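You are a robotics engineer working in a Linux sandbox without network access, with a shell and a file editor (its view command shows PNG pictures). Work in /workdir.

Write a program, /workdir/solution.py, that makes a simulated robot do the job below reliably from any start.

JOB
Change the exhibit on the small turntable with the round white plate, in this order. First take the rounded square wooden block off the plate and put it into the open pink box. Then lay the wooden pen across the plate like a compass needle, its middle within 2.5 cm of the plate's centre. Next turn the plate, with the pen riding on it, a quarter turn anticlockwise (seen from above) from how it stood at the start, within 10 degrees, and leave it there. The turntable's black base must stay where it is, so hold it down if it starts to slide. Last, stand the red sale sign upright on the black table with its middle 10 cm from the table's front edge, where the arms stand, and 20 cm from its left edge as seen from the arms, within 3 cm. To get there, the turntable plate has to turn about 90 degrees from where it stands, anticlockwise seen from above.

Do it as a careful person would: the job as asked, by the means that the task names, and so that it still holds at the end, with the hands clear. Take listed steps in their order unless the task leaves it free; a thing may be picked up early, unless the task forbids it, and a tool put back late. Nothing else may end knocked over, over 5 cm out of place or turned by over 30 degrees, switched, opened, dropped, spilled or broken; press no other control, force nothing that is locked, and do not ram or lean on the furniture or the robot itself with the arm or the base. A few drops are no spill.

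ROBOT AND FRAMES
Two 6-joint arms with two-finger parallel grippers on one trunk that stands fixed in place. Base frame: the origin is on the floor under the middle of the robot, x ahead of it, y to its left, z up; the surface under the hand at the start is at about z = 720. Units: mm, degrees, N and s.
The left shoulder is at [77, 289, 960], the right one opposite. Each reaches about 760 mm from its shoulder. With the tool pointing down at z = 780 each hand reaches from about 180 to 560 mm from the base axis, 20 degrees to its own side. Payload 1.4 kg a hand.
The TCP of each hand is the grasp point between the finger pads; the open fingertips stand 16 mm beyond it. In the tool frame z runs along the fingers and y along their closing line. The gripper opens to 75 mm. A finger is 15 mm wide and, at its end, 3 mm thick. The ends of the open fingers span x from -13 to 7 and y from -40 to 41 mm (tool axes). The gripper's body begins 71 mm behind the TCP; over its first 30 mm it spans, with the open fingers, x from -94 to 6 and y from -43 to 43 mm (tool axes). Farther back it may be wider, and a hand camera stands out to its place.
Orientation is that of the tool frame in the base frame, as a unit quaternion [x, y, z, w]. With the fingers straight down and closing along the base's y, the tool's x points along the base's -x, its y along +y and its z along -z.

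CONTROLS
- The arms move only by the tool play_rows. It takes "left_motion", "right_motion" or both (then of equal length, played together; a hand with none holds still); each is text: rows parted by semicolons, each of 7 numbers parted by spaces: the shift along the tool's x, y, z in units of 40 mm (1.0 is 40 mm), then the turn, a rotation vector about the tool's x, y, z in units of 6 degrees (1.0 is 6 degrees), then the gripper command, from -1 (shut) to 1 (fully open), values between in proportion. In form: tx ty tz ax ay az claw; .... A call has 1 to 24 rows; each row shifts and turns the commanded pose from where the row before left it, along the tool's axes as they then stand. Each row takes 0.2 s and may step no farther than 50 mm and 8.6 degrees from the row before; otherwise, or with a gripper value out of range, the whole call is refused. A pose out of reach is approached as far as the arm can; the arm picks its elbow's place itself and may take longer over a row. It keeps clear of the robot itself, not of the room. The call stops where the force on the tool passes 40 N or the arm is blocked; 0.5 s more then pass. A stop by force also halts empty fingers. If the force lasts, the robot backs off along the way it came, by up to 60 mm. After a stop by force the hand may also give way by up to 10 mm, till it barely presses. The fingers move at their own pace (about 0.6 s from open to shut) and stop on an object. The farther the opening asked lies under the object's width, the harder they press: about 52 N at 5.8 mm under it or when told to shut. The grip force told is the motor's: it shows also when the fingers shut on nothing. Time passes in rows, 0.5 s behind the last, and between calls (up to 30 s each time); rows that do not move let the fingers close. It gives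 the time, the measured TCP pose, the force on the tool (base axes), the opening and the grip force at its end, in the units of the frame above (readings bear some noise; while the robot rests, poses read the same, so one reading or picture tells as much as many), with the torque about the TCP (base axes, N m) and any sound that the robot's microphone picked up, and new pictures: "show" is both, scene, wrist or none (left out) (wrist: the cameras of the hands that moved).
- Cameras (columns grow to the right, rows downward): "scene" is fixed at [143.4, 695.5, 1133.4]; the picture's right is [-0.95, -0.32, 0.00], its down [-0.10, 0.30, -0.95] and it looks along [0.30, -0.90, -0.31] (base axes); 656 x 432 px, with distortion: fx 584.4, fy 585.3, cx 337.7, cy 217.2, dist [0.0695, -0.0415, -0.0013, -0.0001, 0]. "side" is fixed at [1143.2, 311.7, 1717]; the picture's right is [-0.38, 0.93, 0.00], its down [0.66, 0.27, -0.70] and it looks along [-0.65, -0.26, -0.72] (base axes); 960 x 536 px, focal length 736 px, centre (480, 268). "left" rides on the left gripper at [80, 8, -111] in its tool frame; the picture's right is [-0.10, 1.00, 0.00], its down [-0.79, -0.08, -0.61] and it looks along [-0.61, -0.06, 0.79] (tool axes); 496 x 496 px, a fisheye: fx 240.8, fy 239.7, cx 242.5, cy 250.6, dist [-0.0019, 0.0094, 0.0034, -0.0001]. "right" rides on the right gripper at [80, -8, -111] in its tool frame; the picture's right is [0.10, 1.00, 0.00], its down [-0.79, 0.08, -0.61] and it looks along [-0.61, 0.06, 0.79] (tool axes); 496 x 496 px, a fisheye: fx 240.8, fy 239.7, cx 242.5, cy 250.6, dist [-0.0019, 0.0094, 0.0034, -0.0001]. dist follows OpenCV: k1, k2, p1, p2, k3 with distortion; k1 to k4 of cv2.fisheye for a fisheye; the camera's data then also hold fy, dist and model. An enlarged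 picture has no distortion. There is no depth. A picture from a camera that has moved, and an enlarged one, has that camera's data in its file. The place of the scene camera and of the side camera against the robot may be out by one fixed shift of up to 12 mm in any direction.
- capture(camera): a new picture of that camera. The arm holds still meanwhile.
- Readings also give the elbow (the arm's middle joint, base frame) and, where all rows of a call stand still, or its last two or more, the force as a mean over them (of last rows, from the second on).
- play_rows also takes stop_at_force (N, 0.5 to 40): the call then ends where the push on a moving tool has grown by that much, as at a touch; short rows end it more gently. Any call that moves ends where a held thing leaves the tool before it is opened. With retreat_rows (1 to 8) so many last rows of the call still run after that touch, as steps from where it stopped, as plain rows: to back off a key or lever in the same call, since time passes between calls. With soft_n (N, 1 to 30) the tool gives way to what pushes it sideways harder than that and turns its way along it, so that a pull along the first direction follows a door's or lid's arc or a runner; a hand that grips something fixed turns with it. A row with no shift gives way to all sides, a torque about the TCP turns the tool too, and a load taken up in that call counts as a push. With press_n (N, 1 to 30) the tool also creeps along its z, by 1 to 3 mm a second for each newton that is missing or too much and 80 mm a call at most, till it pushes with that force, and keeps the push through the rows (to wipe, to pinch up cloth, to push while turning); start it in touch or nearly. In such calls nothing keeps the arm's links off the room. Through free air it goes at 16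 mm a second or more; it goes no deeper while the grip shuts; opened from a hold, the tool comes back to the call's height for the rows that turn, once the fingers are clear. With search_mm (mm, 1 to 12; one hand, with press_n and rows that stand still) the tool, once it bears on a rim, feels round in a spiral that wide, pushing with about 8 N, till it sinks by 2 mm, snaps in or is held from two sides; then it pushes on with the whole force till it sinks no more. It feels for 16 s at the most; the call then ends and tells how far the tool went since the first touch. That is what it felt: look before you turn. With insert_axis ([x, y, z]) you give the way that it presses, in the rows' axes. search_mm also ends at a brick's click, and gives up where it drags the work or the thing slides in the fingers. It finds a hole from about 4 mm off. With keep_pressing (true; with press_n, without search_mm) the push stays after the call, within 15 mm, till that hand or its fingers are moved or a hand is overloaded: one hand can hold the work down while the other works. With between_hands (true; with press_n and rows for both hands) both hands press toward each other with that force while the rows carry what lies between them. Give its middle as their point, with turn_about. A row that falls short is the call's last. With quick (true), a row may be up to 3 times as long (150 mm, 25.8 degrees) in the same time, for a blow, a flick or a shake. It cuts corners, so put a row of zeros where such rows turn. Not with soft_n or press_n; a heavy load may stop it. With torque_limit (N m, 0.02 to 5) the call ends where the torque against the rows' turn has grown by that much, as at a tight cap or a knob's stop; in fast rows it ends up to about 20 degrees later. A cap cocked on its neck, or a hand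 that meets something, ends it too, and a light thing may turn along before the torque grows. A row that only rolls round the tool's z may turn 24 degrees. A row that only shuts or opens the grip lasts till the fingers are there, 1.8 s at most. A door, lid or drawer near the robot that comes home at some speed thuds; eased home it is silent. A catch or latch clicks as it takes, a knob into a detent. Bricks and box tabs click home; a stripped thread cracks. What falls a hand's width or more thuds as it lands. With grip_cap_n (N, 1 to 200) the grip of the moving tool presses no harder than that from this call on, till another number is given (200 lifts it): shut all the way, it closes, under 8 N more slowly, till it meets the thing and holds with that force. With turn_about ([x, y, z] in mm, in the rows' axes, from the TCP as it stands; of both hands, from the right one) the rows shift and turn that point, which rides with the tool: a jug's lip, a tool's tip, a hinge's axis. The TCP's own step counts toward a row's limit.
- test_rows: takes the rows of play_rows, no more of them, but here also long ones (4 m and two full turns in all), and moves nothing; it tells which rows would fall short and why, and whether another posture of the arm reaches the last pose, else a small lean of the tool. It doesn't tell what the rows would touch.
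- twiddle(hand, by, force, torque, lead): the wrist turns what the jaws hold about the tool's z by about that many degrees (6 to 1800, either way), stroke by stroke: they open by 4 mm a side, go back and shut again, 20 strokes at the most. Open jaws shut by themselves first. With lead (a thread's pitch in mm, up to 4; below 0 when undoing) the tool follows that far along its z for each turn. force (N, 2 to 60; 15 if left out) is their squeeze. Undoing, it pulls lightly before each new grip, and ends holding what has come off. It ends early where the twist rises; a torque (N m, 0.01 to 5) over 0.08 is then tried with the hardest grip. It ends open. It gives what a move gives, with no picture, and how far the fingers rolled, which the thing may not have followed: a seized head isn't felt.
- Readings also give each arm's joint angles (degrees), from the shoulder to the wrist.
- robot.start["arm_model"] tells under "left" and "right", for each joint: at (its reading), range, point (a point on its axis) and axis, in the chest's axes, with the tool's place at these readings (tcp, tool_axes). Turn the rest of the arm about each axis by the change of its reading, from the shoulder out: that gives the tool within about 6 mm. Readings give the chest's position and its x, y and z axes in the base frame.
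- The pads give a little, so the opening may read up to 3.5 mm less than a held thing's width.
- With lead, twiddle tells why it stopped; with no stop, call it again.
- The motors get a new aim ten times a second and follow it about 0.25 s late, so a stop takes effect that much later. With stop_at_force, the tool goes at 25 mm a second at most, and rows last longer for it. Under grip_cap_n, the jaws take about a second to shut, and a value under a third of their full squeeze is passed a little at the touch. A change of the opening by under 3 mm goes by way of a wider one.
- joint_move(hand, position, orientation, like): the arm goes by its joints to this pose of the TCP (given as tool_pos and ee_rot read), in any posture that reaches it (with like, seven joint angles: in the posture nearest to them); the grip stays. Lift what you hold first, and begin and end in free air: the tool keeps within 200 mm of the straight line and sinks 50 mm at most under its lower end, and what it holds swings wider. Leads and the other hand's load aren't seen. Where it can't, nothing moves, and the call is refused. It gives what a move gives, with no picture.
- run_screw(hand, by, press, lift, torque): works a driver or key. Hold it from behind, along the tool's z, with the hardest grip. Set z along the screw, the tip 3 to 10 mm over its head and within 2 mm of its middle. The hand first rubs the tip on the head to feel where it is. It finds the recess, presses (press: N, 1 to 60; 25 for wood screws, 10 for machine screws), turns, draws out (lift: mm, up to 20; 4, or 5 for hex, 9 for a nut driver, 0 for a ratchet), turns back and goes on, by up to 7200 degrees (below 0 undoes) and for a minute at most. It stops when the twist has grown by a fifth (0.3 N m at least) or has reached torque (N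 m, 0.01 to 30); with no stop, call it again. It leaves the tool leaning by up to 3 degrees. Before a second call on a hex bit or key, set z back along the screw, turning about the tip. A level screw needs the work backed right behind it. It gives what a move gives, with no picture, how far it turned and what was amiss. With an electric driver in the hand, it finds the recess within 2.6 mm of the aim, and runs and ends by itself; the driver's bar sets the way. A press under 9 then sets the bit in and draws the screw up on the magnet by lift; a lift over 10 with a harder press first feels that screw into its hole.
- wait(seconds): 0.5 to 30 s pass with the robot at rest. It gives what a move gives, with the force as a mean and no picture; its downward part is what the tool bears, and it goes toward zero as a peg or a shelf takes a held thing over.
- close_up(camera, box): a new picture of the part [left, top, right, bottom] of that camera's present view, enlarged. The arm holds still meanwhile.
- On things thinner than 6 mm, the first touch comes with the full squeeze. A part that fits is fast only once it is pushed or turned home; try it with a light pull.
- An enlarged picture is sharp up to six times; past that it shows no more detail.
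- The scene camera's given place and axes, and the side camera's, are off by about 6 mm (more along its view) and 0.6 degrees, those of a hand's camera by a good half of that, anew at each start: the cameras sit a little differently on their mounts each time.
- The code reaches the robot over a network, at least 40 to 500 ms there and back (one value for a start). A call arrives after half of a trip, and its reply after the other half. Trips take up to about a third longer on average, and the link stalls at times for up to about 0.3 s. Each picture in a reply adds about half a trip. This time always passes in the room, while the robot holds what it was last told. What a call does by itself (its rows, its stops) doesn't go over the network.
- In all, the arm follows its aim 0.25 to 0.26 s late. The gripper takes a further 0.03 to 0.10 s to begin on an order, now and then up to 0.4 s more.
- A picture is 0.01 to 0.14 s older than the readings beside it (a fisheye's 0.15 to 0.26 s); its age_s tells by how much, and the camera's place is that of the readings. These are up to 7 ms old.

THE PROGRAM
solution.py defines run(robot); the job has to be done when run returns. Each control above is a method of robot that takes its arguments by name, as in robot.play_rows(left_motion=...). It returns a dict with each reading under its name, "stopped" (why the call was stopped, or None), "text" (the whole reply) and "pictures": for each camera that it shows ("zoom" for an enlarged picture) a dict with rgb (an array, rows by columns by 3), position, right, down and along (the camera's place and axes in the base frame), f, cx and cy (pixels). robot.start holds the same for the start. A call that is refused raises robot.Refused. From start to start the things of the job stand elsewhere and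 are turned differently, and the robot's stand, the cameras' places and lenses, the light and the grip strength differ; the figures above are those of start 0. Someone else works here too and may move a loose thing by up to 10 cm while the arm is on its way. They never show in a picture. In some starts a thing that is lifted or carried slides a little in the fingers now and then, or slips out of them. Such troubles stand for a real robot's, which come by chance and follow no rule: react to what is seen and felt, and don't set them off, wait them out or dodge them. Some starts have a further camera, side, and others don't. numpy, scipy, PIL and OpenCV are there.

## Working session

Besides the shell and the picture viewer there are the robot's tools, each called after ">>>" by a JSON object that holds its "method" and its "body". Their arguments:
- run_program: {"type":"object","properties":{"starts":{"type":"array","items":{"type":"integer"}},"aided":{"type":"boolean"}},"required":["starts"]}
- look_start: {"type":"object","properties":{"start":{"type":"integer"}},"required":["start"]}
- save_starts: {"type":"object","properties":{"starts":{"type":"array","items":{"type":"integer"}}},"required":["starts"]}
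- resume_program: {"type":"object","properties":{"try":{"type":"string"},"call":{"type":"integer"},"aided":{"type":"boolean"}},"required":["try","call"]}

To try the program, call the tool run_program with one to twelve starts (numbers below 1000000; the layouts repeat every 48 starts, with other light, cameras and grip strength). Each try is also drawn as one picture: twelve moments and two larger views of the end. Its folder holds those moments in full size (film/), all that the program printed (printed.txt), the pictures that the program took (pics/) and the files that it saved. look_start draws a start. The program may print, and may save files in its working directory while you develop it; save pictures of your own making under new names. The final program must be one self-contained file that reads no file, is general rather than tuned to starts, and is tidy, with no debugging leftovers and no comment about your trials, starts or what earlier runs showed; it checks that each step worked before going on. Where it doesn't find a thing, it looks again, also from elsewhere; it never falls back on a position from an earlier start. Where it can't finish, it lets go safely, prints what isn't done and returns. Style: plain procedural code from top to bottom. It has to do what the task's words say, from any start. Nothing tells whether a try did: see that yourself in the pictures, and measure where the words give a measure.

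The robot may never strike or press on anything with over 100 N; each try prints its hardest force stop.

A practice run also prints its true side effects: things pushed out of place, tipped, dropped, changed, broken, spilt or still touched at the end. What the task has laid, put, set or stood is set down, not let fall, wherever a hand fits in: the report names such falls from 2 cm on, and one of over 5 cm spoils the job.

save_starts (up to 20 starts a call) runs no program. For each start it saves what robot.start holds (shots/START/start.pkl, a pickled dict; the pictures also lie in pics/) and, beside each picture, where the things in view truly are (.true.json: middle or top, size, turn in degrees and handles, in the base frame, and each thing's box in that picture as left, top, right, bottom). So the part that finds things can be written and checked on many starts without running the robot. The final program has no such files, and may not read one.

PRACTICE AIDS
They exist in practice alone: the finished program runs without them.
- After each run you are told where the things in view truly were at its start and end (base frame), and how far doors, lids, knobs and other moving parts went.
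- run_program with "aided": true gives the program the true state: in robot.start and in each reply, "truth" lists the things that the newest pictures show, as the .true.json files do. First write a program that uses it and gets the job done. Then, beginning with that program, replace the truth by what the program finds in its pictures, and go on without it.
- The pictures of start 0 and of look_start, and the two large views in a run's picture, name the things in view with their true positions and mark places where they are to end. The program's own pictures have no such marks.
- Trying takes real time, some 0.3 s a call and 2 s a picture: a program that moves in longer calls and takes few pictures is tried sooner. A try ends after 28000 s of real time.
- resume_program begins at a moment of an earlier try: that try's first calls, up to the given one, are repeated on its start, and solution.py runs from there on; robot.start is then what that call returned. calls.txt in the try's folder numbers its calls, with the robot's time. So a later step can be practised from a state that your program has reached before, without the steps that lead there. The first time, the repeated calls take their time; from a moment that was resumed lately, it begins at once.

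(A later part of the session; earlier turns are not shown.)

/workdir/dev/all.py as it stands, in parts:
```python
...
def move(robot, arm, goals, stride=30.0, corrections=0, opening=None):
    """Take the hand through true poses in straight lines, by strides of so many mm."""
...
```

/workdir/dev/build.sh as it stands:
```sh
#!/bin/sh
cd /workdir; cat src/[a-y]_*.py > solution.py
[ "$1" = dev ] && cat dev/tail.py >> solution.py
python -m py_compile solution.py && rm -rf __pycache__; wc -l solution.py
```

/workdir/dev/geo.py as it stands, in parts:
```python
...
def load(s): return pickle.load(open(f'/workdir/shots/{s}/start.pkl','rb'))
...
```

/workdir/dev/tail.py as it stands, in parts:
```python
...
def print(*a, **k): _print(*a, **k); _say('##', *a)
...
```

View /workdir/dev/o.png

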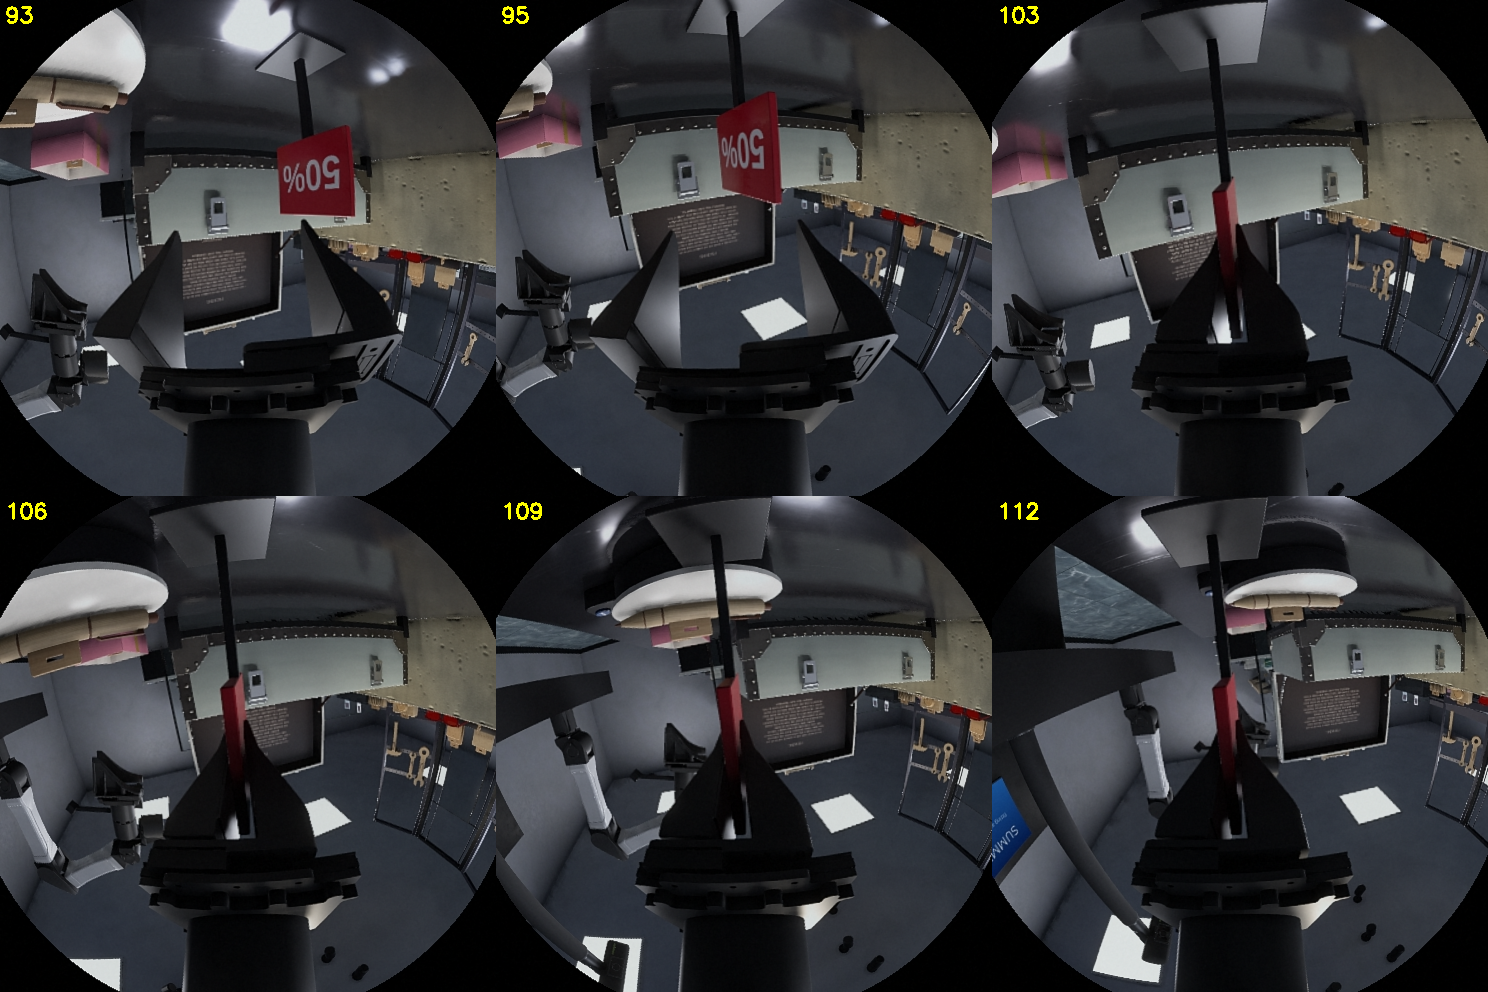

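```bash
cd /workdir && dev/build.sh dev && cat > dev/score.py <<'E'
import pickle,glob,re,sys,os,numpy as np
for d in sorted(sum((glob.glob('/workdir/runs/'+p+'_*') for p in sys.argv[1:]),[])):
    if not os.path.exists(d+'/log.pkl'): continue
    st,L=pickle.load(open(d+'/log.pkl','rb')); T=open(d+'/trace.txt').read()
    pc=np.array([t for t in st['truth'] if t['name']=='turntable plate'][0]['centre'][:2]); o=[]
    for m in re.finditer(r'(\d+) LOOK (\S+)\n((?:    .*\n)*)',T):
        for l in m.group(3).split('\n'):
            k=re.match(r'    (\w+) q(\S+) at (\[.*?\])(?:.*TRUE (\[.*?\]))?',l)
            if k:
                p=np.array([float(x) for x in re.findall(r'-?[\d.]+',k.group(3))])[:2]
                t=pc+[-220,420] if k.group(1)=='table' else pc if k.group(1)=='plate' else np.array(eval(k.group(4)))[:2] if k.group(4) else p
                if np.linalg.norm(p-t)>32: o.append('%s@%s q%s off%.0f'%(k.group(1),m.group(1),k.group(2),np.linalg.norm(p-t)))
            k=re.match(r'    (\w+) q(\S+) NOT',l)
            if k and k.group(1)!='plate' and not(m.group(2)=='survey' and k.group(1)=='sign'): o.append('no %s@%s q%s'%(k.group(1),m.group(1),k.group(2)))
    N={'wooden soap bar':'block','wooden pen':'pen','sale sign':'sign'}; falls=[]
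    for m in re.finditer(r'(\d+)-(\d+) [lr] (\w+)>.*set_down>lower>move.*\n(?=\d+-\d+ [lr] \S*set_down>move)',T):
        n=int(m.group(2)); nm={'box_the_block':'block','lay_the_pen':'pen','stand_the_sign':'sign'}.get(m.group(3),'pen')
        z=[[t['centre'][2] for t in L[k-1][2].get('truth',[]) if N.get(t['name'])==nm and 'centre' in t] for k in (n,n+2)]
        if all(z): falls.append('%s%.0f'%(nm[0],z[0][0]-z[1][0]))
    print(d[14:],' '.join(falls),*o,sep=' | ')
E
python dev/score.py 015
```

```text
1171 solution.py
015_start20 | b2 p0 s0 s0 | no box@23 q0.00
015_start25 | b2 p0 s0 | no box@22 q0.00 | no sign@88 q0.40 | no sign@90 q0.00
015_start27 | b1 p0 s0 | no table@5 q0.70 | no table@7 q0.39 | no table@8 q0.60 | no table@10 q0.31 | no table@12 q0.59 | no box@29 q0.00
015_start28 | b1 p0 s1 | no box@23 q0.00
015_start29 | b1 p0 s0 | no box@2 q0.00 | no box@37 q0.00
015_start30 | b2 p0 s3 s1 s0 | no table@5 q0.72 | no table@7 q0.50 | no table@8 q0.50 | no table@10 q0.71 | no table@12 q0.50 | no table@14 q0.55 | no table@16 q0.55 | no table@18 q0.64 | no table@20 q0.41 | no table@22 q0.54 | no table@24 q0.60 | no table@26 q0.49 | no box@43 q0.66 | plate@130 q0.91 off331 | plate@133 q0.87 off338
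015_start32 | b2 p1 s0 | no box@21 q0.04
015_start34 | b2 p0 s0 | no table@5 q0.71 | no table@7 q0.63 | no table@8 q0.64 | no box@26 q0.00
015_start35 | b2 p5 s2 s0 | no box@23 q0.00 | plate@35 q0.82 off35 | plate@95 q0.83 off437 | plate@103 q0.89 off465 | plate@106 q0.89 off438
015_start36 | b2 p0 s2 | no box@21 q0.07 | plate@105 q0.78 off350
015_start37 | b2 p1 s1 | no box@22 q0.00
015_start38 | b1 p0 s0 | no box@24 q0.01 | plate@34 q0.93 off35 | no block@34 q0.64 | no sign@90 q0.00 | no sign@92 q0.00
```

>>> {"method": "run_program", "body": {"starts": [0,26,31,39,40,41,42,43,44,45,46,47], "aided": true}}

```text
start 0: the program ran to its end; ended at 224 s after 133 calls; force stops 0; side effects: none; picture: runs/016_start0/film.png
truly, at the start (base frame, mm): wooden soap bar middle [430.0, -60.0, 782.0], turned -90.0 degrees; gift box top [357.0, -353.0, 724.0], turned 156.0 degrees; wooden pen middle [468.0, 128.0, 741.0], turned 0.0 degrees; show turntable top top [430.0, -50.0, 762.0], turned -90.0 degrees; turntable plate middle [430.0, -50.0, 758.0], turned to 0.0 degrees (shut 0.0, open 360.0); sale sign middle [600.0, -12.0, 805.0], turned -90.0 degrees; display table front strip top [355.0, -300.0, 720.0], turned -90.0 degrees; show turntable middle [411.0, -50.0, 736.0], turned -90.0 degrees; gift box middle [357.0, -353.0, 746.0], turned 156.0 degrees; turntable key middle [318.0, -50.0, 745.0], slid to -0.0 (shut 0.0, open 3.0); near case latch middle [683.0, -324.0, 888.0], turned to 176.0 degrees (shut 0.0, open 176.0); wooden screwdriver middle [726.0, -445.0, 925.0], turned 180.0 degrees; large wooden spanner middle [737.0, -518.0, 931.0], turned 1.0 degrees
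truly, at the end (base frame, mm): wooden soap bar middle [354.0, -351.0, 743.0], turned 177.0 degrees; gift box top [357.0, -353.0, 724.0], turned 156.0 degrees; wooden pen middle [431.0, -51.0, 783.0], turned 45.0 degrees; show turntable top top [430.0, -50.0, 762.0], turned 0.0 degrees; turntable plate middle [430.0, -50.0, 758.0], turned to 90.4 degrees (shut 0.0, open 360.0); sale sign middle [322.0, 167.0, 805.0], turned -89.0 degrees; display table front strip top [355.0, -300.0, 720.0], turned -90.0 degrees; show turntable middle [411.0, -50.0, 736.0], turned -90.0 degrees; gift box middle [357.0, -353.0, 746.0], turned 156.0 degrees; turntable key middle [318.0, -50.0, 745.0], slid to -0.0 (shut 0.0, open 3.0); near case latch middle [683.0, -324.0, 888.0], turned to 176.0 degrees (shut 0.0, open 176.0); near stay arm middle [538.0, -694.0, 982.0], turned to -0.0 degrees (shut -4.0, open 175.0)
truly, parts that move: turntable plate turns from 0 (shut) to 360 (open) degrees: 0 at the start, -5.2 to 90.4 on the way, 90.4 at the end; turntable key slides from 0 (shut) to 3 (open) mm: -0 at the start, -0 to -0 on the way, -0 at the end; near case latch turns from 0 (shut) to 176 (open) degrees: 176 at the start, 176 to 176 on the way, 176 at the end; near stay arm turns from -4 (shut) to 175 (open) degrees: -0 at the start, -0 to -0 on the way, -0 at the end
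setback: the right arm was stopped: stopped in row 13 (right hand): the held thing left the tool; the commanded pose is now the measured one
sign off by [13. -4.] 1
done
calls 133 pictures 34 cpu 17

start 26: the program ran to its end; ended at 357 s after 230 calls; force stops 0; side effects: none; picture: runs/016_start26/film.png
truly, at the start (base frame, mm): wooden soap bar middle [430.0, -110.0, 782.0], turned -90.0 degrees; gift box top [333.0, -340.0, 724.0], turned 159.0 degrees; wooden pen middle [316.0, 102.0, 741.0], turned 0.0 degrees; show turntable top top [430.0, -100.0, 762.0], turned -90.0 degrees; turntable plate middle [430.0, -100.0, 758.0], turned to 0.0 degrees (shut 0.0, open 360.0); sale sign middle [641.0, -66.0, 805.0], turned -90.0 degrees; display table front strip top [355.0, -350.0, 720.0], turned -90.0 degrees; show turntable middle [411.0, -100.0, 736.0], turned -90.0 degrees; turntable key middle [318.0, -100.0, 745.0], slid to -0.0 (shut 0.0, open 3.0); gift box middle [333.0, -340.0, 746.0], turned 159.0 degrees; near case latch middle [683.0, -374.0, 888.0], turned to 176.0 degrees (shut 0.0, open 176.0)
truly, at the end (base frame, mm): wooden soap bar middle [332.0, -345.0, 743.0], turned -141.0 degrees; gift box top [335.0, -341.0, 724.0], turned 159.0 degrees; wooden pen middle [426.0, -99.0, 783.0], turned 36.0 degrees; show turntable top top [430.0, -100.0, 762.0], turned -1.0 degrees; turntable plate middle [430.0, -100.0, 758.0], turned to 89.0 degrees (shut 0.0, open 360.0); sale sign middle [659.0, -47.0, 805.0], turned -109.0 degrees; display table front strip top [355.0, -350.0, 720.0], turned -90.0 degrees; show turntable middle [411.0, -100.0, 736.0], turned -90.0 degrees; gift box middle [335.0, -341.0, 746.0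], turned 159.0 degrees; turntable key middle [318.0, -100.0, 745.0], slid to -0.0 (shut 0.0, open 3.0); near case latch middle [683.0, -374.0, 888.0], turned to 176.0 degrees (shut 0.0, open 176.0)
truly, parts that move: turntable plate turns from 0 (shut) to 360 (open) degrees: 0 at the start, -4.2 to 89 on the way, 89 at the end; turntable key slides from 0 (shut) to 3 (open) mm: -0 at the start, -0 to -0 on the way, -0 at the end; near case latch turns from 0 (shut) to 176 (open) degrees: 176 at the start, 176 to 176 on the way, 176 at the end
setback: the fingers missed the block
setback: the right arm has no clear way
setback: the right arm has no clear way
setback: the right arm has no clear way
setback: the right arm has no clear way
setback: the right arm has no clear way
not done: stand the sign, check the exhibit
calls 230 pictures 50 cpu 48

start 31: the program ran to its end; ended at 198 s after 126 calls; force stops 0; side effects: none; picture: runs/016_start31/film.png
truly, at the start (base frame, mm): wooden soap bar middle [430.0, -60.0, 782.0], turned -90.0 degrees; gift box top [327.0, -398.0, 724.0], turned -111.0 degrees; wooden pen middle [463.0, 119.0, 741.0], turned 0.0 degrees; show turntable top top [430.0, -50.0, 762.0], turned -90.0 degrees; turntable plate middle [430.0, -50.0, 758.0], turned to 0.0 degrees (shut 0.0, open 360.0); sale sign middle [718.0, -37.0, 805.0], turned -90.0 degrees; display table front strip top [355.0, -300.0, 720.0], turned -90.0 degrees; show turntable middle [411.0, -50.0, 736.0], turned -90.0 degrees; turntable key middle [318.0, -50.0, 745.0], slid to -0.0 (shut 0.0, open 3.0); gift box middle [327.0, -398.0, 746.0], turned -111.0 degrees; near case latch middle [683.0, -324.0, 888.0], turned to 176.0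 degrees (shut 0.0, open 176.0)
truly, at the end (base frame, mm): wooden soap bar middle [327.0, -402.0, 743.0], turned -149.0 degrees; gift box top [327.0, -398.0, 724.0], turned -111.0 degrees; wooden pen middle [427.0, -53.0, 783.0], turned 45.0 degrees; show turntable top top [430.0, -50.0, 762.0], turned 0.0 degrees; turntable plate middle [430.0, -50.0, 758.0], turned to 90.2 degrees (shut 0.0, open 360.0); sale sign middle [318.0, 157.0, 805.0], turned -80.0 degrees; display table front strip top [355.0, -300.0, 720.0], turned -90.0 degrees; show turntable middle [411.0, -50.0, 736.0], turned -90.0 degrees; gift box middle [327.0, -398.0, 746.0], turned -111.0 degrees; turntable key middle [318.0, -50.0, 745.0], slid to -0.0 (shut 0.0, open 3.0); near case latch middle [683.0, -324.0, 888.0], turned to 176.0 degrees (shut 0.0, open 176.0); near stay arm middle [538.0, -694.0, 982.0], turned to -0.0 degrees (shut -4.0, open 175.0)
truly, parts that move: turntable plate turns from 0 (shut) to 360 (open) degrees: 0 at the start, -3.7 to 90.2 on the way, 90.2 at the end; turntable key slides from 0 (shut) to 3 (open) mm: -0 at the start, -0 to -0 on the way, -0 at the end; near case latch turns from 0 (shut) to 176 (open) degrees: 176 at the start, 176 to 176 on the way, 176 at the end; near stay arm turns from -4 (shut) to 175 (open) degrees: -0 at the start, -0 to -0 on the way, -0 at the end; far case latch turns from 0 (shut) to 176 (open) degrees: 176 at the start, 176 to 176 on the way, 176 at the end
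sign off by [ 6. -9.] 11
done
calls 126 pictures 33 cpu 15

start 39: the program ran to its end; ended at 182 s after 120 calls; force stops 0; side effects: none; picture: runs/016_start39/film.png
truly, at the start (base frame, mm): wooden soap bar middle [430.0, -10.0, 782.0], turned -90.0 degrees; gift box top [420.0, -356.0, 724.0], turned 72.0 degrees; wooden pen middle [329.0, 235.0, 741.0], turned 0.0 degrees; show turntable top top [430.0, 0.0, 762.0], turned -90.0 degrees; turntable plate middle [430.0, 0.0, 758.0], turned to 0.0 degrees (shut 0.0, open 360.0); sale sign middle [659.0, 113.0, 805.0], turned -90.0 degrees; display table front strip top [355.0, -250.0, 720.0], turned -90.0 degrees; show turntable middle [411.0, 0.0, 736.0], turned -90.0 degrees; turntable key middle [318.0, 0.0, 745.0], slid to -0.0 (shut 0.0, open 3.0); gift box middle [420.0, -356.0, 746.0], turned 72.0 degrees
truly, at the end (base frame, mm): wooden soap bar middle [417.0, -356.0, 743.0], turned 177.0 degrees; gift box top [420.0, -356.0, 724.0], turned 72.0 degrees; wooden pen middle [430.0, 0.0, 783.0], turned 48.0 degrees; show turntable top top [430.0, 0.0, 762.0], turned -3.0 degrees; turntable plate middle [430.0, 0.0, 758.0], turned to 87.5 degrees (shut 0.0, open 360.0); sale sign middle [310.0, 223.0, 805.0], turned -85.0 degrees; display table front strip top [355.0, -250.0, 720.0], turned -90.0 degrees; show turntable middle [411.0, 0.0, 736.0], turned -90.0 degrees; gift box middle [420.0, -356.0, 746.0], turned 72.0 degrees; near case latch middle [683.0, -274.0, 888.0], turned to 176.0 degrees (shut 0.0, open 176.0); turntable key middle [318.0, 0.0, 745.0], slid to -0.0 (shut 0.0, open 3.0); near stay arm middle [538.0, -644.0, 982.0], turned to -0.0 degrees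 (shut -4.0, open 175.0); wooden perfume bottle middle [656.0, -604.0, 928.0], turned 92.0 degrees; large wooden spanner middle [737.0, -468.0, 931.0], turned 1.0 degrees
truly, parts that move: turntable plate turns from 0 (shut) to 360 (open) degrees: 0 at the start, -4.3 to 87.5 on the way, 87.5 at the end; turntable key slides from 0 (shut) to 3 (open) mm: -0 at the start, -0 to -0 on the way, -0 at the end; near case latch turns from 0 (shut) to 176 (open) degrees: 176 at the start, 176 to 176 on the way, 176 at the end; near stay arm turns from -4 (shut) to 175 (open) degrees: -0 at the start, -0 to -0 on the way, -0 at the end
sign off by [-0.  2.] 5
done
calls 120 pictures 32 cpu 14

start 40: the program ran to its end; ended at 183 s after 125 calls; force stops 0; side effects: none; picture: runs/016_start40/film.png
truly, at the start (base frame, mm): wooden soap bar middle [430.0, -110.0, 782.0], turned -90.0 degrees; gift box top [422.0, -367.0, 724.0], turned -70.0 degrees; wooden pen middle [465.0, 77.0, 741.0], turned 0.0 degrees; show turntable top top [430.0, -100.0, 762.0], turned -90.0 degrees; turntable plate middle [430.0, -100.0, 758.0], turned to 0.0 degrees (shut 0.0, open 360.0); sale sign middle [694.0, -14.0, 805.0], turned -90.0 degrees; display table front strip top [355.0, -350.0, 720.0], turned -90.0 degrees; show turntable middle [411.0, -100.0, 736.0], turned -90.0 degrees; turntable key middle [318.0, -100.0, 745.0], slid to -0.0 (shut 0.0, open 3.0); gift box middle [422.0, -367.0, 746.0], turned -70.0 degrees; near case latch middle [683.0, -374.0, 888.0], turned to 176.0 degrees (shut 0.0, open 176.0)
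truly, at the end (base frame, mm): wooden soap bar middle [426.0, -371.0, 743.0], turned 176.0 degrees; gift box top [429.0, -368.0, 724.0], turned -70.0 degrees; wooden pen middle [426.0, -103.0, 783.0], turned 43.0 degrees; show turntable top top [430.0, -100.0, 762.0], turned -2.0 degrees; turntable plate middle [430.0, -100.0, 758.0], turned to 88.2 degrees (shut 0.0, open 360.0); sale sign middle [309.0, 123.0, 805.0], turned -93.0 degrees; display table front strip top [355.0, -350.0, 720.0], turned -90.0 degrees; show turntable middle [411.0, -100.0, 736.0], turned -90.0 degrees; gift box middle [429.0, -368.0, 746.0], turned -70.0 degrees; turntable key middle [318.0, -100.0, 745.0], slid to -0.0 (shut 0.0, open 3.0); near case latch middle [683.0, -374.0, 888.0], turned to 176.0 degrees (shut 0.0, open 176.0)
truly, parts that move: turntable plate turns from 0 (shut) to 360 (open) degrees: 0 at the start, -8 to 89 on the way, 88.2 at the end; turntable key slides from 0 (shut) to 3 (open) mm: -0 at the start, -0 to -0 on the way, -0 at the end; near case latch turns from 0 (shut) to 176 (open) degrees: 176 at the start, 176 to 176 on the way, 176 at the end; near stay arm turns from -4 (shut) to 175 (open) degrees: -0 at the start, -0 to -0 on the way, -0 at the end
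sign off by [1. 3.] -2
done
calls 125 pictures 32 cpu 16

start 41: the program ran to its end; ended at 223 s after 123 calls; force stops 0; side effects: none; picture: runs/016_start41/film.png
truly, at the start (base frame, mm): wooden soap bar middle [480.0, -10.0, 782.0], turned -90.0 degrees; gift box top [402.0, -287.0, 724.0], turned 71.0 degrees; wooden pen middle [390.0, 202.0, 741.0], turned 0.0 degrees; show turntable top top [480.0, 0.0, 762.0], turned -90.0 degrees; turntable plate middle [480.0, 0.0, 758.0], turned to 0.0 degrees (shut 0.0, open 360.0); sale sign middle [751.0, 138.0, 805.0], turned -90.0 degrees; display table front strip top [405.0, -250.0, 720.0], turned -90.0 degrees; show turntable middle [461.0, 0.0, 736.0], turned -90.0 degrees; turntable key middle [368.0, 0.0, 745.0], slid to -0.0 (shut 0.0, open 3.0); gift box middle [402.0, -287.0, 746.0], turned 71.0 degrees
truly, at the end (base frame, mm): wooden soap bar middle [401.0, -288.0, 743.0], turned -179.0 degrees; gift box top [402.0, -287.0, 724.0], turned 71.0 degrees; wooden pen middle [481.0, 0.0, 783.0], turned 51.0 degrees; show turntable top top [480.0, 0.0, 762.0], turned 0.0 degrees; turntable plate middle [480.0, 0.0, 758.0], turned to 90.3 degrees (shut 0.0, open 360.0); sale sign middle [370.0, 210.0, 805.0], turned -72.0 degrees; display table front strip top [405.0, -250.0, 720.0], turned -90.0 degrees; show turntable middle [461.0, 0.0, 736.0], turned -90.0 degrees; gift box middle [402.0, -287.0, 746.0], turned 71.0 degrees; turntable key middle [368.0, 0.0, 745.0], slid to -0.0 (shut 0.0, open 3.0); near case latch middle [733.0, -274.0, 888.0], turned to 176.0 degrees (shut 0.0, open 176.0); near stay arm middle [588.0, -644.0, 982.0], turned to -0.0 degrees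 (shut -4.0, open 175.0)
truly, parts that move: turntable plate turns from 0 (shut) to 360 (open) degrees: 0 at the start, -5.8 to 90.3 on the way, 90.3 at the end; turntable key slides from 0 (shut) to 3 (open) mm: -0 at the start, -0 to -0 on the way, -0 at the end; near case latch turns from 0 (shut) to 176 (open) degrees: 176 at the start, 176 to 176 on the way, 176 at the end; near stay arm turns from -4 (shut) to 175 (open) degrees: -0 at the start, -0 to -0 on the way, -0 at the end
sign off by [ 9. -8.] 19
done
calls 123 pictures 32 cpu 15

start 42: the program ran to its end; ended at 229 s after 128 calls; force stops 0; side effects: none; picture: runs/016_start42/film.png
truly, at the start (base frame, mm): wooden soap bar middle [430.0, -60.0, 782.0], turned -90.0 degrees; gift box top [400.0, -289.0, 724.0], turned 112.0 degrees; wooden pen middle [315.0, 175.0, 741.0], turned 0.0 degrees; show turntable top top [430.0, -50.0, 762.0], turned -90.0 degrees; turntable plate middle [430.0, -50.0, 758.0], turned to 0.0 degrees (shut 0.0, open 360.0); sale sign middle [729.0, 70.0, 805.0], turned -90.0 degrees; display table front strip top [355.0, -300.0, 720.0], turned -90.0 degrees; show turntable middle [411.0, -50.0, 736.0], turned -90.0 degrees; turntable key middle [318.0, -50.0, 745.0], slid to -0.0 (shut 0.0, open 3.0); gift box middle [400.0, -289.0, 746.0], turned 112.0 degrees
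truly, at the end (base frame, mm): wooden soap bar middle [402.0, -290.0, 743.0], turned -180.0 degrees; gift box top [401.0, -289.0, 724.0], turned 112.0 degrees; wooden pen middle [424.0, -40.0, 770.0], turned 51.0 degrees; show turntable top top [430.0, -50.0, 762.0], turned -3.0 degrees; turntable plate middle [430.0, -50.0, 758.0], turned to 87.4 degrees (shut 0.0, open 360.0); sale sign middle [309.0, 168.0, 805.0], turned -83.0 degrees; display table front strip top [355.0, -300.0, 720.0], turned -90.0 degrees; show turntable middle [411.0, -50.0, 736.0], turned -90.0 degrees; gift box middle [401.0, -289.0, 746.0], turned 112.0 degrees; turntable key middle [318.0, -50.0, 745.0], slid to -0.0 (shut 0.0, open 3.0); near case latch middle [683.0, -324.0, 888.0], turned to 176.0 degrees (shut 0.0, open 176.0); near stay arm middle [538.0, -694.0, 982.0], turned to -0.0 degrees (shut -4.0, open 175.0)
truly, parts that move: turntable plate turns from 0 (shut) to 360 (open) degrees: 0 at the start, -8.2 to 87.4 on the way, 87.4 at the end; turntable key slides from 0 (shut) to 3 (open) mm: -0 at the start, -0 to -0 on the way, -0 at the end; near stay arm turns from -4 (shut) to 175 (open) degrees: -0 at the start, -0 to -0 on the way, -0 at the end; near case latch turns from 0 (shut) to 176 (open) degrees: 176 at the start, 176 to 176 on the way, 176 at the end
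sign off by [-1. -3.] 8
done
calls 128 pictures 36 cpu 21

start 43: the program ran to its end; ended at 195 s after 138 calls; force stops 0; side effects: none; picture: runs/016_start43/film.png
truly, at the start (base frame, mm): wooden soap bar middle [430.0, -60.0, 782.0], turned -90.0 degrees; gift box top [299.0, -295.0, 724.0], turned -33.0 degrees; wooden pen middle [464.0, 152.0, 741.0], turned 0.0 degrees; show turntable top top [430.0, -50.0, 762.0], turned -90.0 degrees; turntable plate middle [430.0, -50.0, 758.0], turned to 0.0 degrees (shut 0.0, open 360.0); sale sign middle [663.0, -64.0, 805.0], turned -90.0 degrees; display table front strip top [355.0, -300.0, 720.0], turned -90.0 degrees; show turntable middle [411.0, -50.0, 736.0], turned -90.0 degrees; turntable key middle [318.0, -50.0, 745.0], slid to -0.0 (shut 0.0, open 3.0); gift box middle [299.0, -295.0, 746.0], turned -33.0 degrees; near case latch middle [683.0, -324.0, 888.0], turned to 176.0 degrees (shut 0.0, open 176.0)
truly, at the end (base frame, mm): wooden soap bar middle [298.0, -295.0, 743.0], turned -3.0 degrees; gift box top [299.0, -295.0, 724.0], turned -33.0 degrees; wooden pen middle [428.0, -51.0, 783.0], turned 43.0 degrees; show turntable top top [430.0, -50.0, 762.0], turned -3.0 degrees; turntable plate middle [430.0, -50.0, 758.0], turned to 87.0 degrees (shut 0.0, open 360.0); sale sign middle [317.0, 173.0, 805.0], turned -85.0 degrees; display table front strip top [355.0, -300.0, 720.0], turned -90.0 degrees; show turntable middle [411.0, -50.0, 736.0], turned -90.0 degrees; gift box middle [299.0, -295.0, 746.0], turned -33.0 degrees; turntable key middle [318.0, -50.0, 745.0], slid to -0.0 (shut 0.0, open 3.0); near case latch middle [683.0, -324.0, 888.0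], turned to 176.0 degrees (shut 0.0, open 176.0); near stay arm middle [538.0, -694.0, 982.0], turned to -0.0 degrees (shut -4.0, open 175.0)
truly, parts that move: turntable plate turns from 0 (shut) to 360 (open) degrees: 0 at the start, -6 to 87 on the way, 87 at the end; turntable key slides from 0 (shut) to 3 (open) mm: -0 at the start, -0 to -0 on the way, -0 at the end; near case latch turns from 0 (shut) to 176 (open) degrees: 176 at the start, 176 to 176 on the way, 176 at the end; near stay arm turns from -4 (shut) to 175 (open) degrees: -0 at the start, -0 to -0 on the way, -0 at the end
setback: the fingers missed the block
sign off by [7. 2.] 5
done
calls 138 pictures 35 cpu 18

start 44: the program ran to its end; ended at 223 s after 123 calls; force stops 0; side effects: none; picture: runs/016_start44/film.png
truly, at the start (base frame, mm): wooden soap bar middle [480.0, -10.0, 782.0], turned -90.0 degrees; gift box top [526.0, -183.0, 724.0], turned -6.0 degrees; wooden pen middle [446.0, 205.0, 741.0], turned 0.0 degrees; show turntable top top [480.0, 0.0, 762.0], turned -90.0 degrees; turntable plate middle [480.0, 0.0, 758.0], turned to 0.0 degrees (shut 0.0, open 360.0); sale sign middle [738.0, 226.0, 805.0], turned -90.0 degrees; display table front strip top [405.0, -250.0, 720.0], turned -90.0 degrees; show turntable middle [461.0, 0.0, 736.0], turned -90.0 degrees; turntable key middle [368.0, 0.0, 745.0], slid to -0.0 (shut 0.0, open 3.0); near stay arm middle [588.0, -644.0, 982.0], turned to -0.0 degrees (shut -4.0, open 175.0); wooden perfume bottle middle [707.0, -604.0, 928.0], turned 92.0 degrees; perfume bottle cap middle [707.0, -641.0, 916.0], turned 90.0 degrees; near stay link middle [592.0, -766.0, 1077.0], turned to -0.0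 degrees (shut 0.0, open 178.0); gift box middle [526.0, -183.0, 746.0], turned -6.0 degrees; large wooden spanner middle [788.0, -468.0, 931.0], turned 1.0 degrees; near case latch middle [733.0, -274.0, 888.0], turned to 176.0 degrees (shut 0.0, open 176.0)
truly, at the end (base frame, mm): wooden soap bar middle [524.0, -183.0, 743.0], turned -174.0 degrees; gift box top [526.0, -183.0, 724.0], turned -6.0 degrees; wooden pen middle [480.0, 1.0, 783.0], turned 56.0 degrees; show turntable top top [480.0, 0.0, 762.0], turned 1.0 degrees; turntable plate middle [480.0, 0.0, 758.0], turned to 91.5 degrees (shut 0.0, open 360.0); sale sign middle [365.0, 223.0, 805.0], turned -83.0 degrees; display table front strip top [405.0, -250.0, 720.0], turned -90.0 degrees; show turntable middle [461.0, 0.0, 736.0], turned -90.0 degrees; gift box middle [526.0, -183.0, 746.0], turned -6.0 degrees; turntable key middle [368.0, 0.0, 745.0], slid to -0.0 (shut 0.0, open 3.0); near case latch middle [733.0, -274.0, 888.0], turned to 176.0 degrees (shut 0.0, open 176.0); near stay arm middle [588.0, -644.0, 982.0], turned to -0.0 degrees (shut -4.0, open 175.0)
truly, parts that move: turntable plate turns from 0 (shut) to 360 (open) degrees: 0 at the start, -5.3 to 91.7 on the way, 91.5 at the end; turntable key slides from 0 (shut) to 3 (open) mm: -0 at the start, -0 to -0 on the way, -0 at the end; near stay arm turns from -4 (shut) to 175 (open) degrees: -0 at the start, -0 to -0 on the way, -0 at the end; near stay link turns from 0 (shut) to 178 (open) degrees: -0 at the start, -0 to -0 on the way, -0 at the end; near case latch turns from 0 (shut) to 176 (open) degrees: 176 at the start, 176 to 176 on the way, 176 at the end
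sign off by [ 6. -3.] 7
done
calls 123 pictures 33 cpu 19

start 45: the program ran to its end; ended at 209 s after 141 calls; force stops 0; side effects: none; picture: runs/016_start45/film.png
truly, at the start (base frame, mm): wooden soap bar middle [430.0, -60.0, 782.0], turned -90.0 degrees; gift box top [379.0, -405.0, 724.0], turned -124.0 degrees; wooden pen middle [371.0, 123.0, 741.0], turned 0.0 degrees; show turntable top top [430.0, -50.0, 762.0], turned -90.0 degrees; turntable plate middle [430.0, -50.0, 758.0], turned to 0.0 degrees (shut 0.0, open 360.0); sale sign middle [612.0, -20.0, 805.0], turned -90.0 degrees; display table front strip top [355.0, -300.0, 720.0], turned -90.0 degrees; show turntable middle [411.0, -50.0, 736.0], turned -90.0 degrees; turntable key middle [318.0, -50.0, 745.0], slid to -0.0 (shut 0.0, open 3.0); gift box middle [379.0, -405.0, 746.0], turned -124.0 degrees; near case latch middle [683.0, -324.0, 888.0], turned to 176.0 degrees (shut 0.0, open 176.0)
truly, at the end (base frame, mm): wooden soap bar middle [375.0, -408.0, 743.0], turned 172.0 degrees; gift box top [379.0, -405.0, 724.0], turned -124.0 degrees; wooden pen middle [430.0, -53.0, 783.0], turned 43.0 degrees; show turntable top top [430.0, -50.0, 762.0], turned -3.0 degrees; turntable plate middle [430.0, -50.0, 758.0], turned to 87.5 degrees (shut 0.0, open 360.0); sale sign middle [307.0, 179.0, 805.0], turned -89.0 degrees; display table front strip top [355.0, -300.0, 720.0], turned -90.0 degrees; show turntable middle [411.0, -50.0, 736.0], turned -90.0 degrees; gift box middle [379.0, -405.0, 746.0], turned -124.0 degrees; turntable key middle [318.0, -50.0, 745.0], slid to -0.0 (shut 0.0, open 3.0); near case latch middle [683.0, -324.0, 888.0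], turned to 176.0 degrees (shut 0.0, open 176.0); near stay arm middle [538.0, -694.0, 982.0], turned to -0.0 degrees (shut -4.0, open 175.0)
truly, parts that move: turntable plate turns from 0 (shut) to 360 (open) degrees: 0 at the start, -1.9 to 87.5 on the way, 87.5 at the end; turntable key slides from 0 (shut) to 3 (open) mm: -0 at the start, -0 to -0 on the way, -0 at the end; near case latch turns from 0 (shut) to 176 (open) degrees: 176 at the start, 176 to 176 on the way, 176 at the end; near stay arm turns from -4 (shut) to 175 (open) degrees: -0 at the start, -0 to -0 on the way, -0 at the end
setback: the fingers missed the block
sign off by [-2.  4.] 1
done
calls 141 pictures 36 cpu 17

start 46: the program ran to its end; ended at 217 s after 130 calls; force stops 0; side effects: none; picture: runs/016_start46/film.png
truly, at the start (base frame, mm): wooden soap bar middle [430.0, -10.0, 782.0], turned -90.0 degrees; gift box top [382.0, -197.0, 724.0], turned -16.0 degrees; wooden pen middle [338.0, 178.0, 741.0], turned 0.0 degrees; show turntable top top [430.0, 0.0, 762.0], turned -90.0 degrees; turntable plate middle [430.0, 0.0, 758.0], turned to 0.0 degrees (shut 0.0, open 360.0); sale sign middle [648.0, 206.0, 805.0], turned -90.0 degrees; display table front strip top [355.0, -250.0, 720.0], turned -90.0 degrees; show turntable middle [411.0, 0.0, 736.0], turned -90.0 degrees; turntable key middle [318.0, 0.0, 745.0], slid to -0.0 (shut 0.0, open 3.0); gift box middle [382.0, -197.0, 746.0], turned -16.0 degrees
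truly, at the end (base frame, mm): wooden soap bar middle [378.0, -198.0, 743.0], turned -173.0 degrees; gift box top [382.0, -197.0, 724.0], turned -16.0 degrees; wooden pen middle [431.0, 1.0, 783.0], turned 51.0 degrees; show turntable top top [430.0, 0.0, 762.0], turned -1.0 degrees; turntable plate middle [430.0, 0.0, 758.0], turned to 88.9 degrees (shut 0.0, open 360.0); sale sign middle [648.0, 206.0, 805.0], turned -90.0 degrees; display table front strip top [355.0, -250.0, 720.0], turned -90.0 degrees; show turntable middle [411.0, 0.0, 736.0], turned -90.0 degrees; gift box middle [382.0, -197.0, 746.0], turned -16.0 degrees; near case latch middle [683.0, -274.0, 888.0], turned to 176.0 degrees (shut 0.0, open 176.0); turntable key middle [318.0, 0.0, 745.0], slid to -0.0 (shut 0.0, open 3.0); near stay arm middle [538.0, -644.0, 982.0], turned to -0.0 degrees (shut -4.0, open 175.0); wooden perfume bottle middle [656.0, -604.0, 928.0], turned 92.0 degrees; large wooden spanner middle [737.0, -468.0, 931.0], turned 1.0 degrees
truly, parts that move: turntable plate turns from 0 (shut) to 360 (open) degrees: 0 at the start, -5 to 88.9 on the way, 88.9 at the end; turntable key slides from 0 (shut) to 3 (open) mm: -0 at the start, -0 to -0 on the way, -0 at the end; near case latch turns from 0 (shut) to 176 (open) degrees: 176 at the start, 176 to 176 on the way, 176 at the end; near stay arm turns from -4 (shut) to 175 (open) degrees: -0 at the start, -0 to -0 on the way, -0 at the end; near stay link turns from 0 (shut) to 178 (open) degrees: -0 at the start, -0 to -0 on the way, -0 at the end
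inspect None 88.3
setback: the left arm has no clear way
setback: the left arm was stopped: stopped in row 4 (left hand): the arm was blocked; the commanded pose is now the measured one
setback: the left arm was stopped: stopped in row 6 (left hand): the arm was blocked; the commanded pose is now the measured one
setback: the left arm was stopped: stopped in row 10 (left hand): the arm was blocked; the commanded pose is now the measured one
setback: the left arm was stopped: stopped in row 7 (left hand): the arm was blocked; the commanded pose is now the measured one
not done: stand the sign, check the exhibit
calls 130 pictures 42 cpu 31

start 47: the program ran to its end; ended at 180 s after 124 calls; force stops 0; side effects: none; picture: runs/016_start47/film.png
truly, at the start (base frame, mm): wooden soap bar middle [430.0, -110.0, 782.0], turned -90.0 degrees; gift box top [301.0, -372.0, 724.0], turned 94.0 degrees; wooden pen middle [412.0, 215.0, 741.0], turned 0.0 degrees; show turntable top top [430.0, -100.0, 762.0], turned -90.0 degrees; turntable plate middle [430.0, -100.0, 758.0], turned to 0.0 degrees (shut 0.0, open 360.0); sale sign middle [608.0, 77.0, 805.0], turned -90.0 degrees; display table front strip top [355.0, -350.0, 720.0], turned -90.0 degrees; show turntable middle [411.0, -100.0, 736.0], turned -90.0 degrees; turntable key middle [318.0, -100.0, 745.0], slid to -0.0 (shut 0.0, open 3.0); gift box middle [301.0, -372.0, 746.0], turned 94.0 degrees; near case latch middle [683.0, -374.0, 888.0], turned to 176.0 degrees (shut 0.0, open 176.0)
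truly, at the end (base frame, mm): wooden soap bar middle [300.0, -371.0, 743.0], turned 110.0 degrees; gift box top [301.0, -372.0, 724.0], turned 94.0 degrees; wooden pen middle [426.0, -102.0, 783.0], turned 35.0 degrees; show turntable top top [430.0, -100.0, 762.0], turned -3.0 degrees; turntable plate middle [430.0, -100.0, 758.0], turned to 87.2 degrees (shut 0.0, open 360.0); sale sign middle [308.0, 122.0, 805.0], turned -91.0 degrees; display table front strip top [355.0, -350.0, 720.0], turned -90.0 degrees; show turntable middle [411.0, -100.0, 736.0], turned -90.0 degrees; gift box middle [301.0, -372.0, 746.0], turned 94.0 degrees; turntable key middle [318.0, -100.0, 745.0], slid to -0.0 (shut 0.0, open 3.0); near case latch middle [683.0, -374.0, 888.0], turned to 176.0 degrees (shut 0.0, open 176.0)
truly, parts that move: turntable plate turns from 0 (shut) to 360 (open) degrees: 0 at the start, -1.9 to 87.2 on the way, 87.2 at the end; turntable key slides from 0 (shut) to 3 (open) mm: -0 at the start, -0 to -0 on the way, -0 at the end; near case latch turns from 0 (shut) to 176 (open) degrees: 176 at the start, 176 to 176 on the way, 176 at the end
sign off by [-2. -0.] -1
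done
calls 124 pictures 31 cpu 18
```

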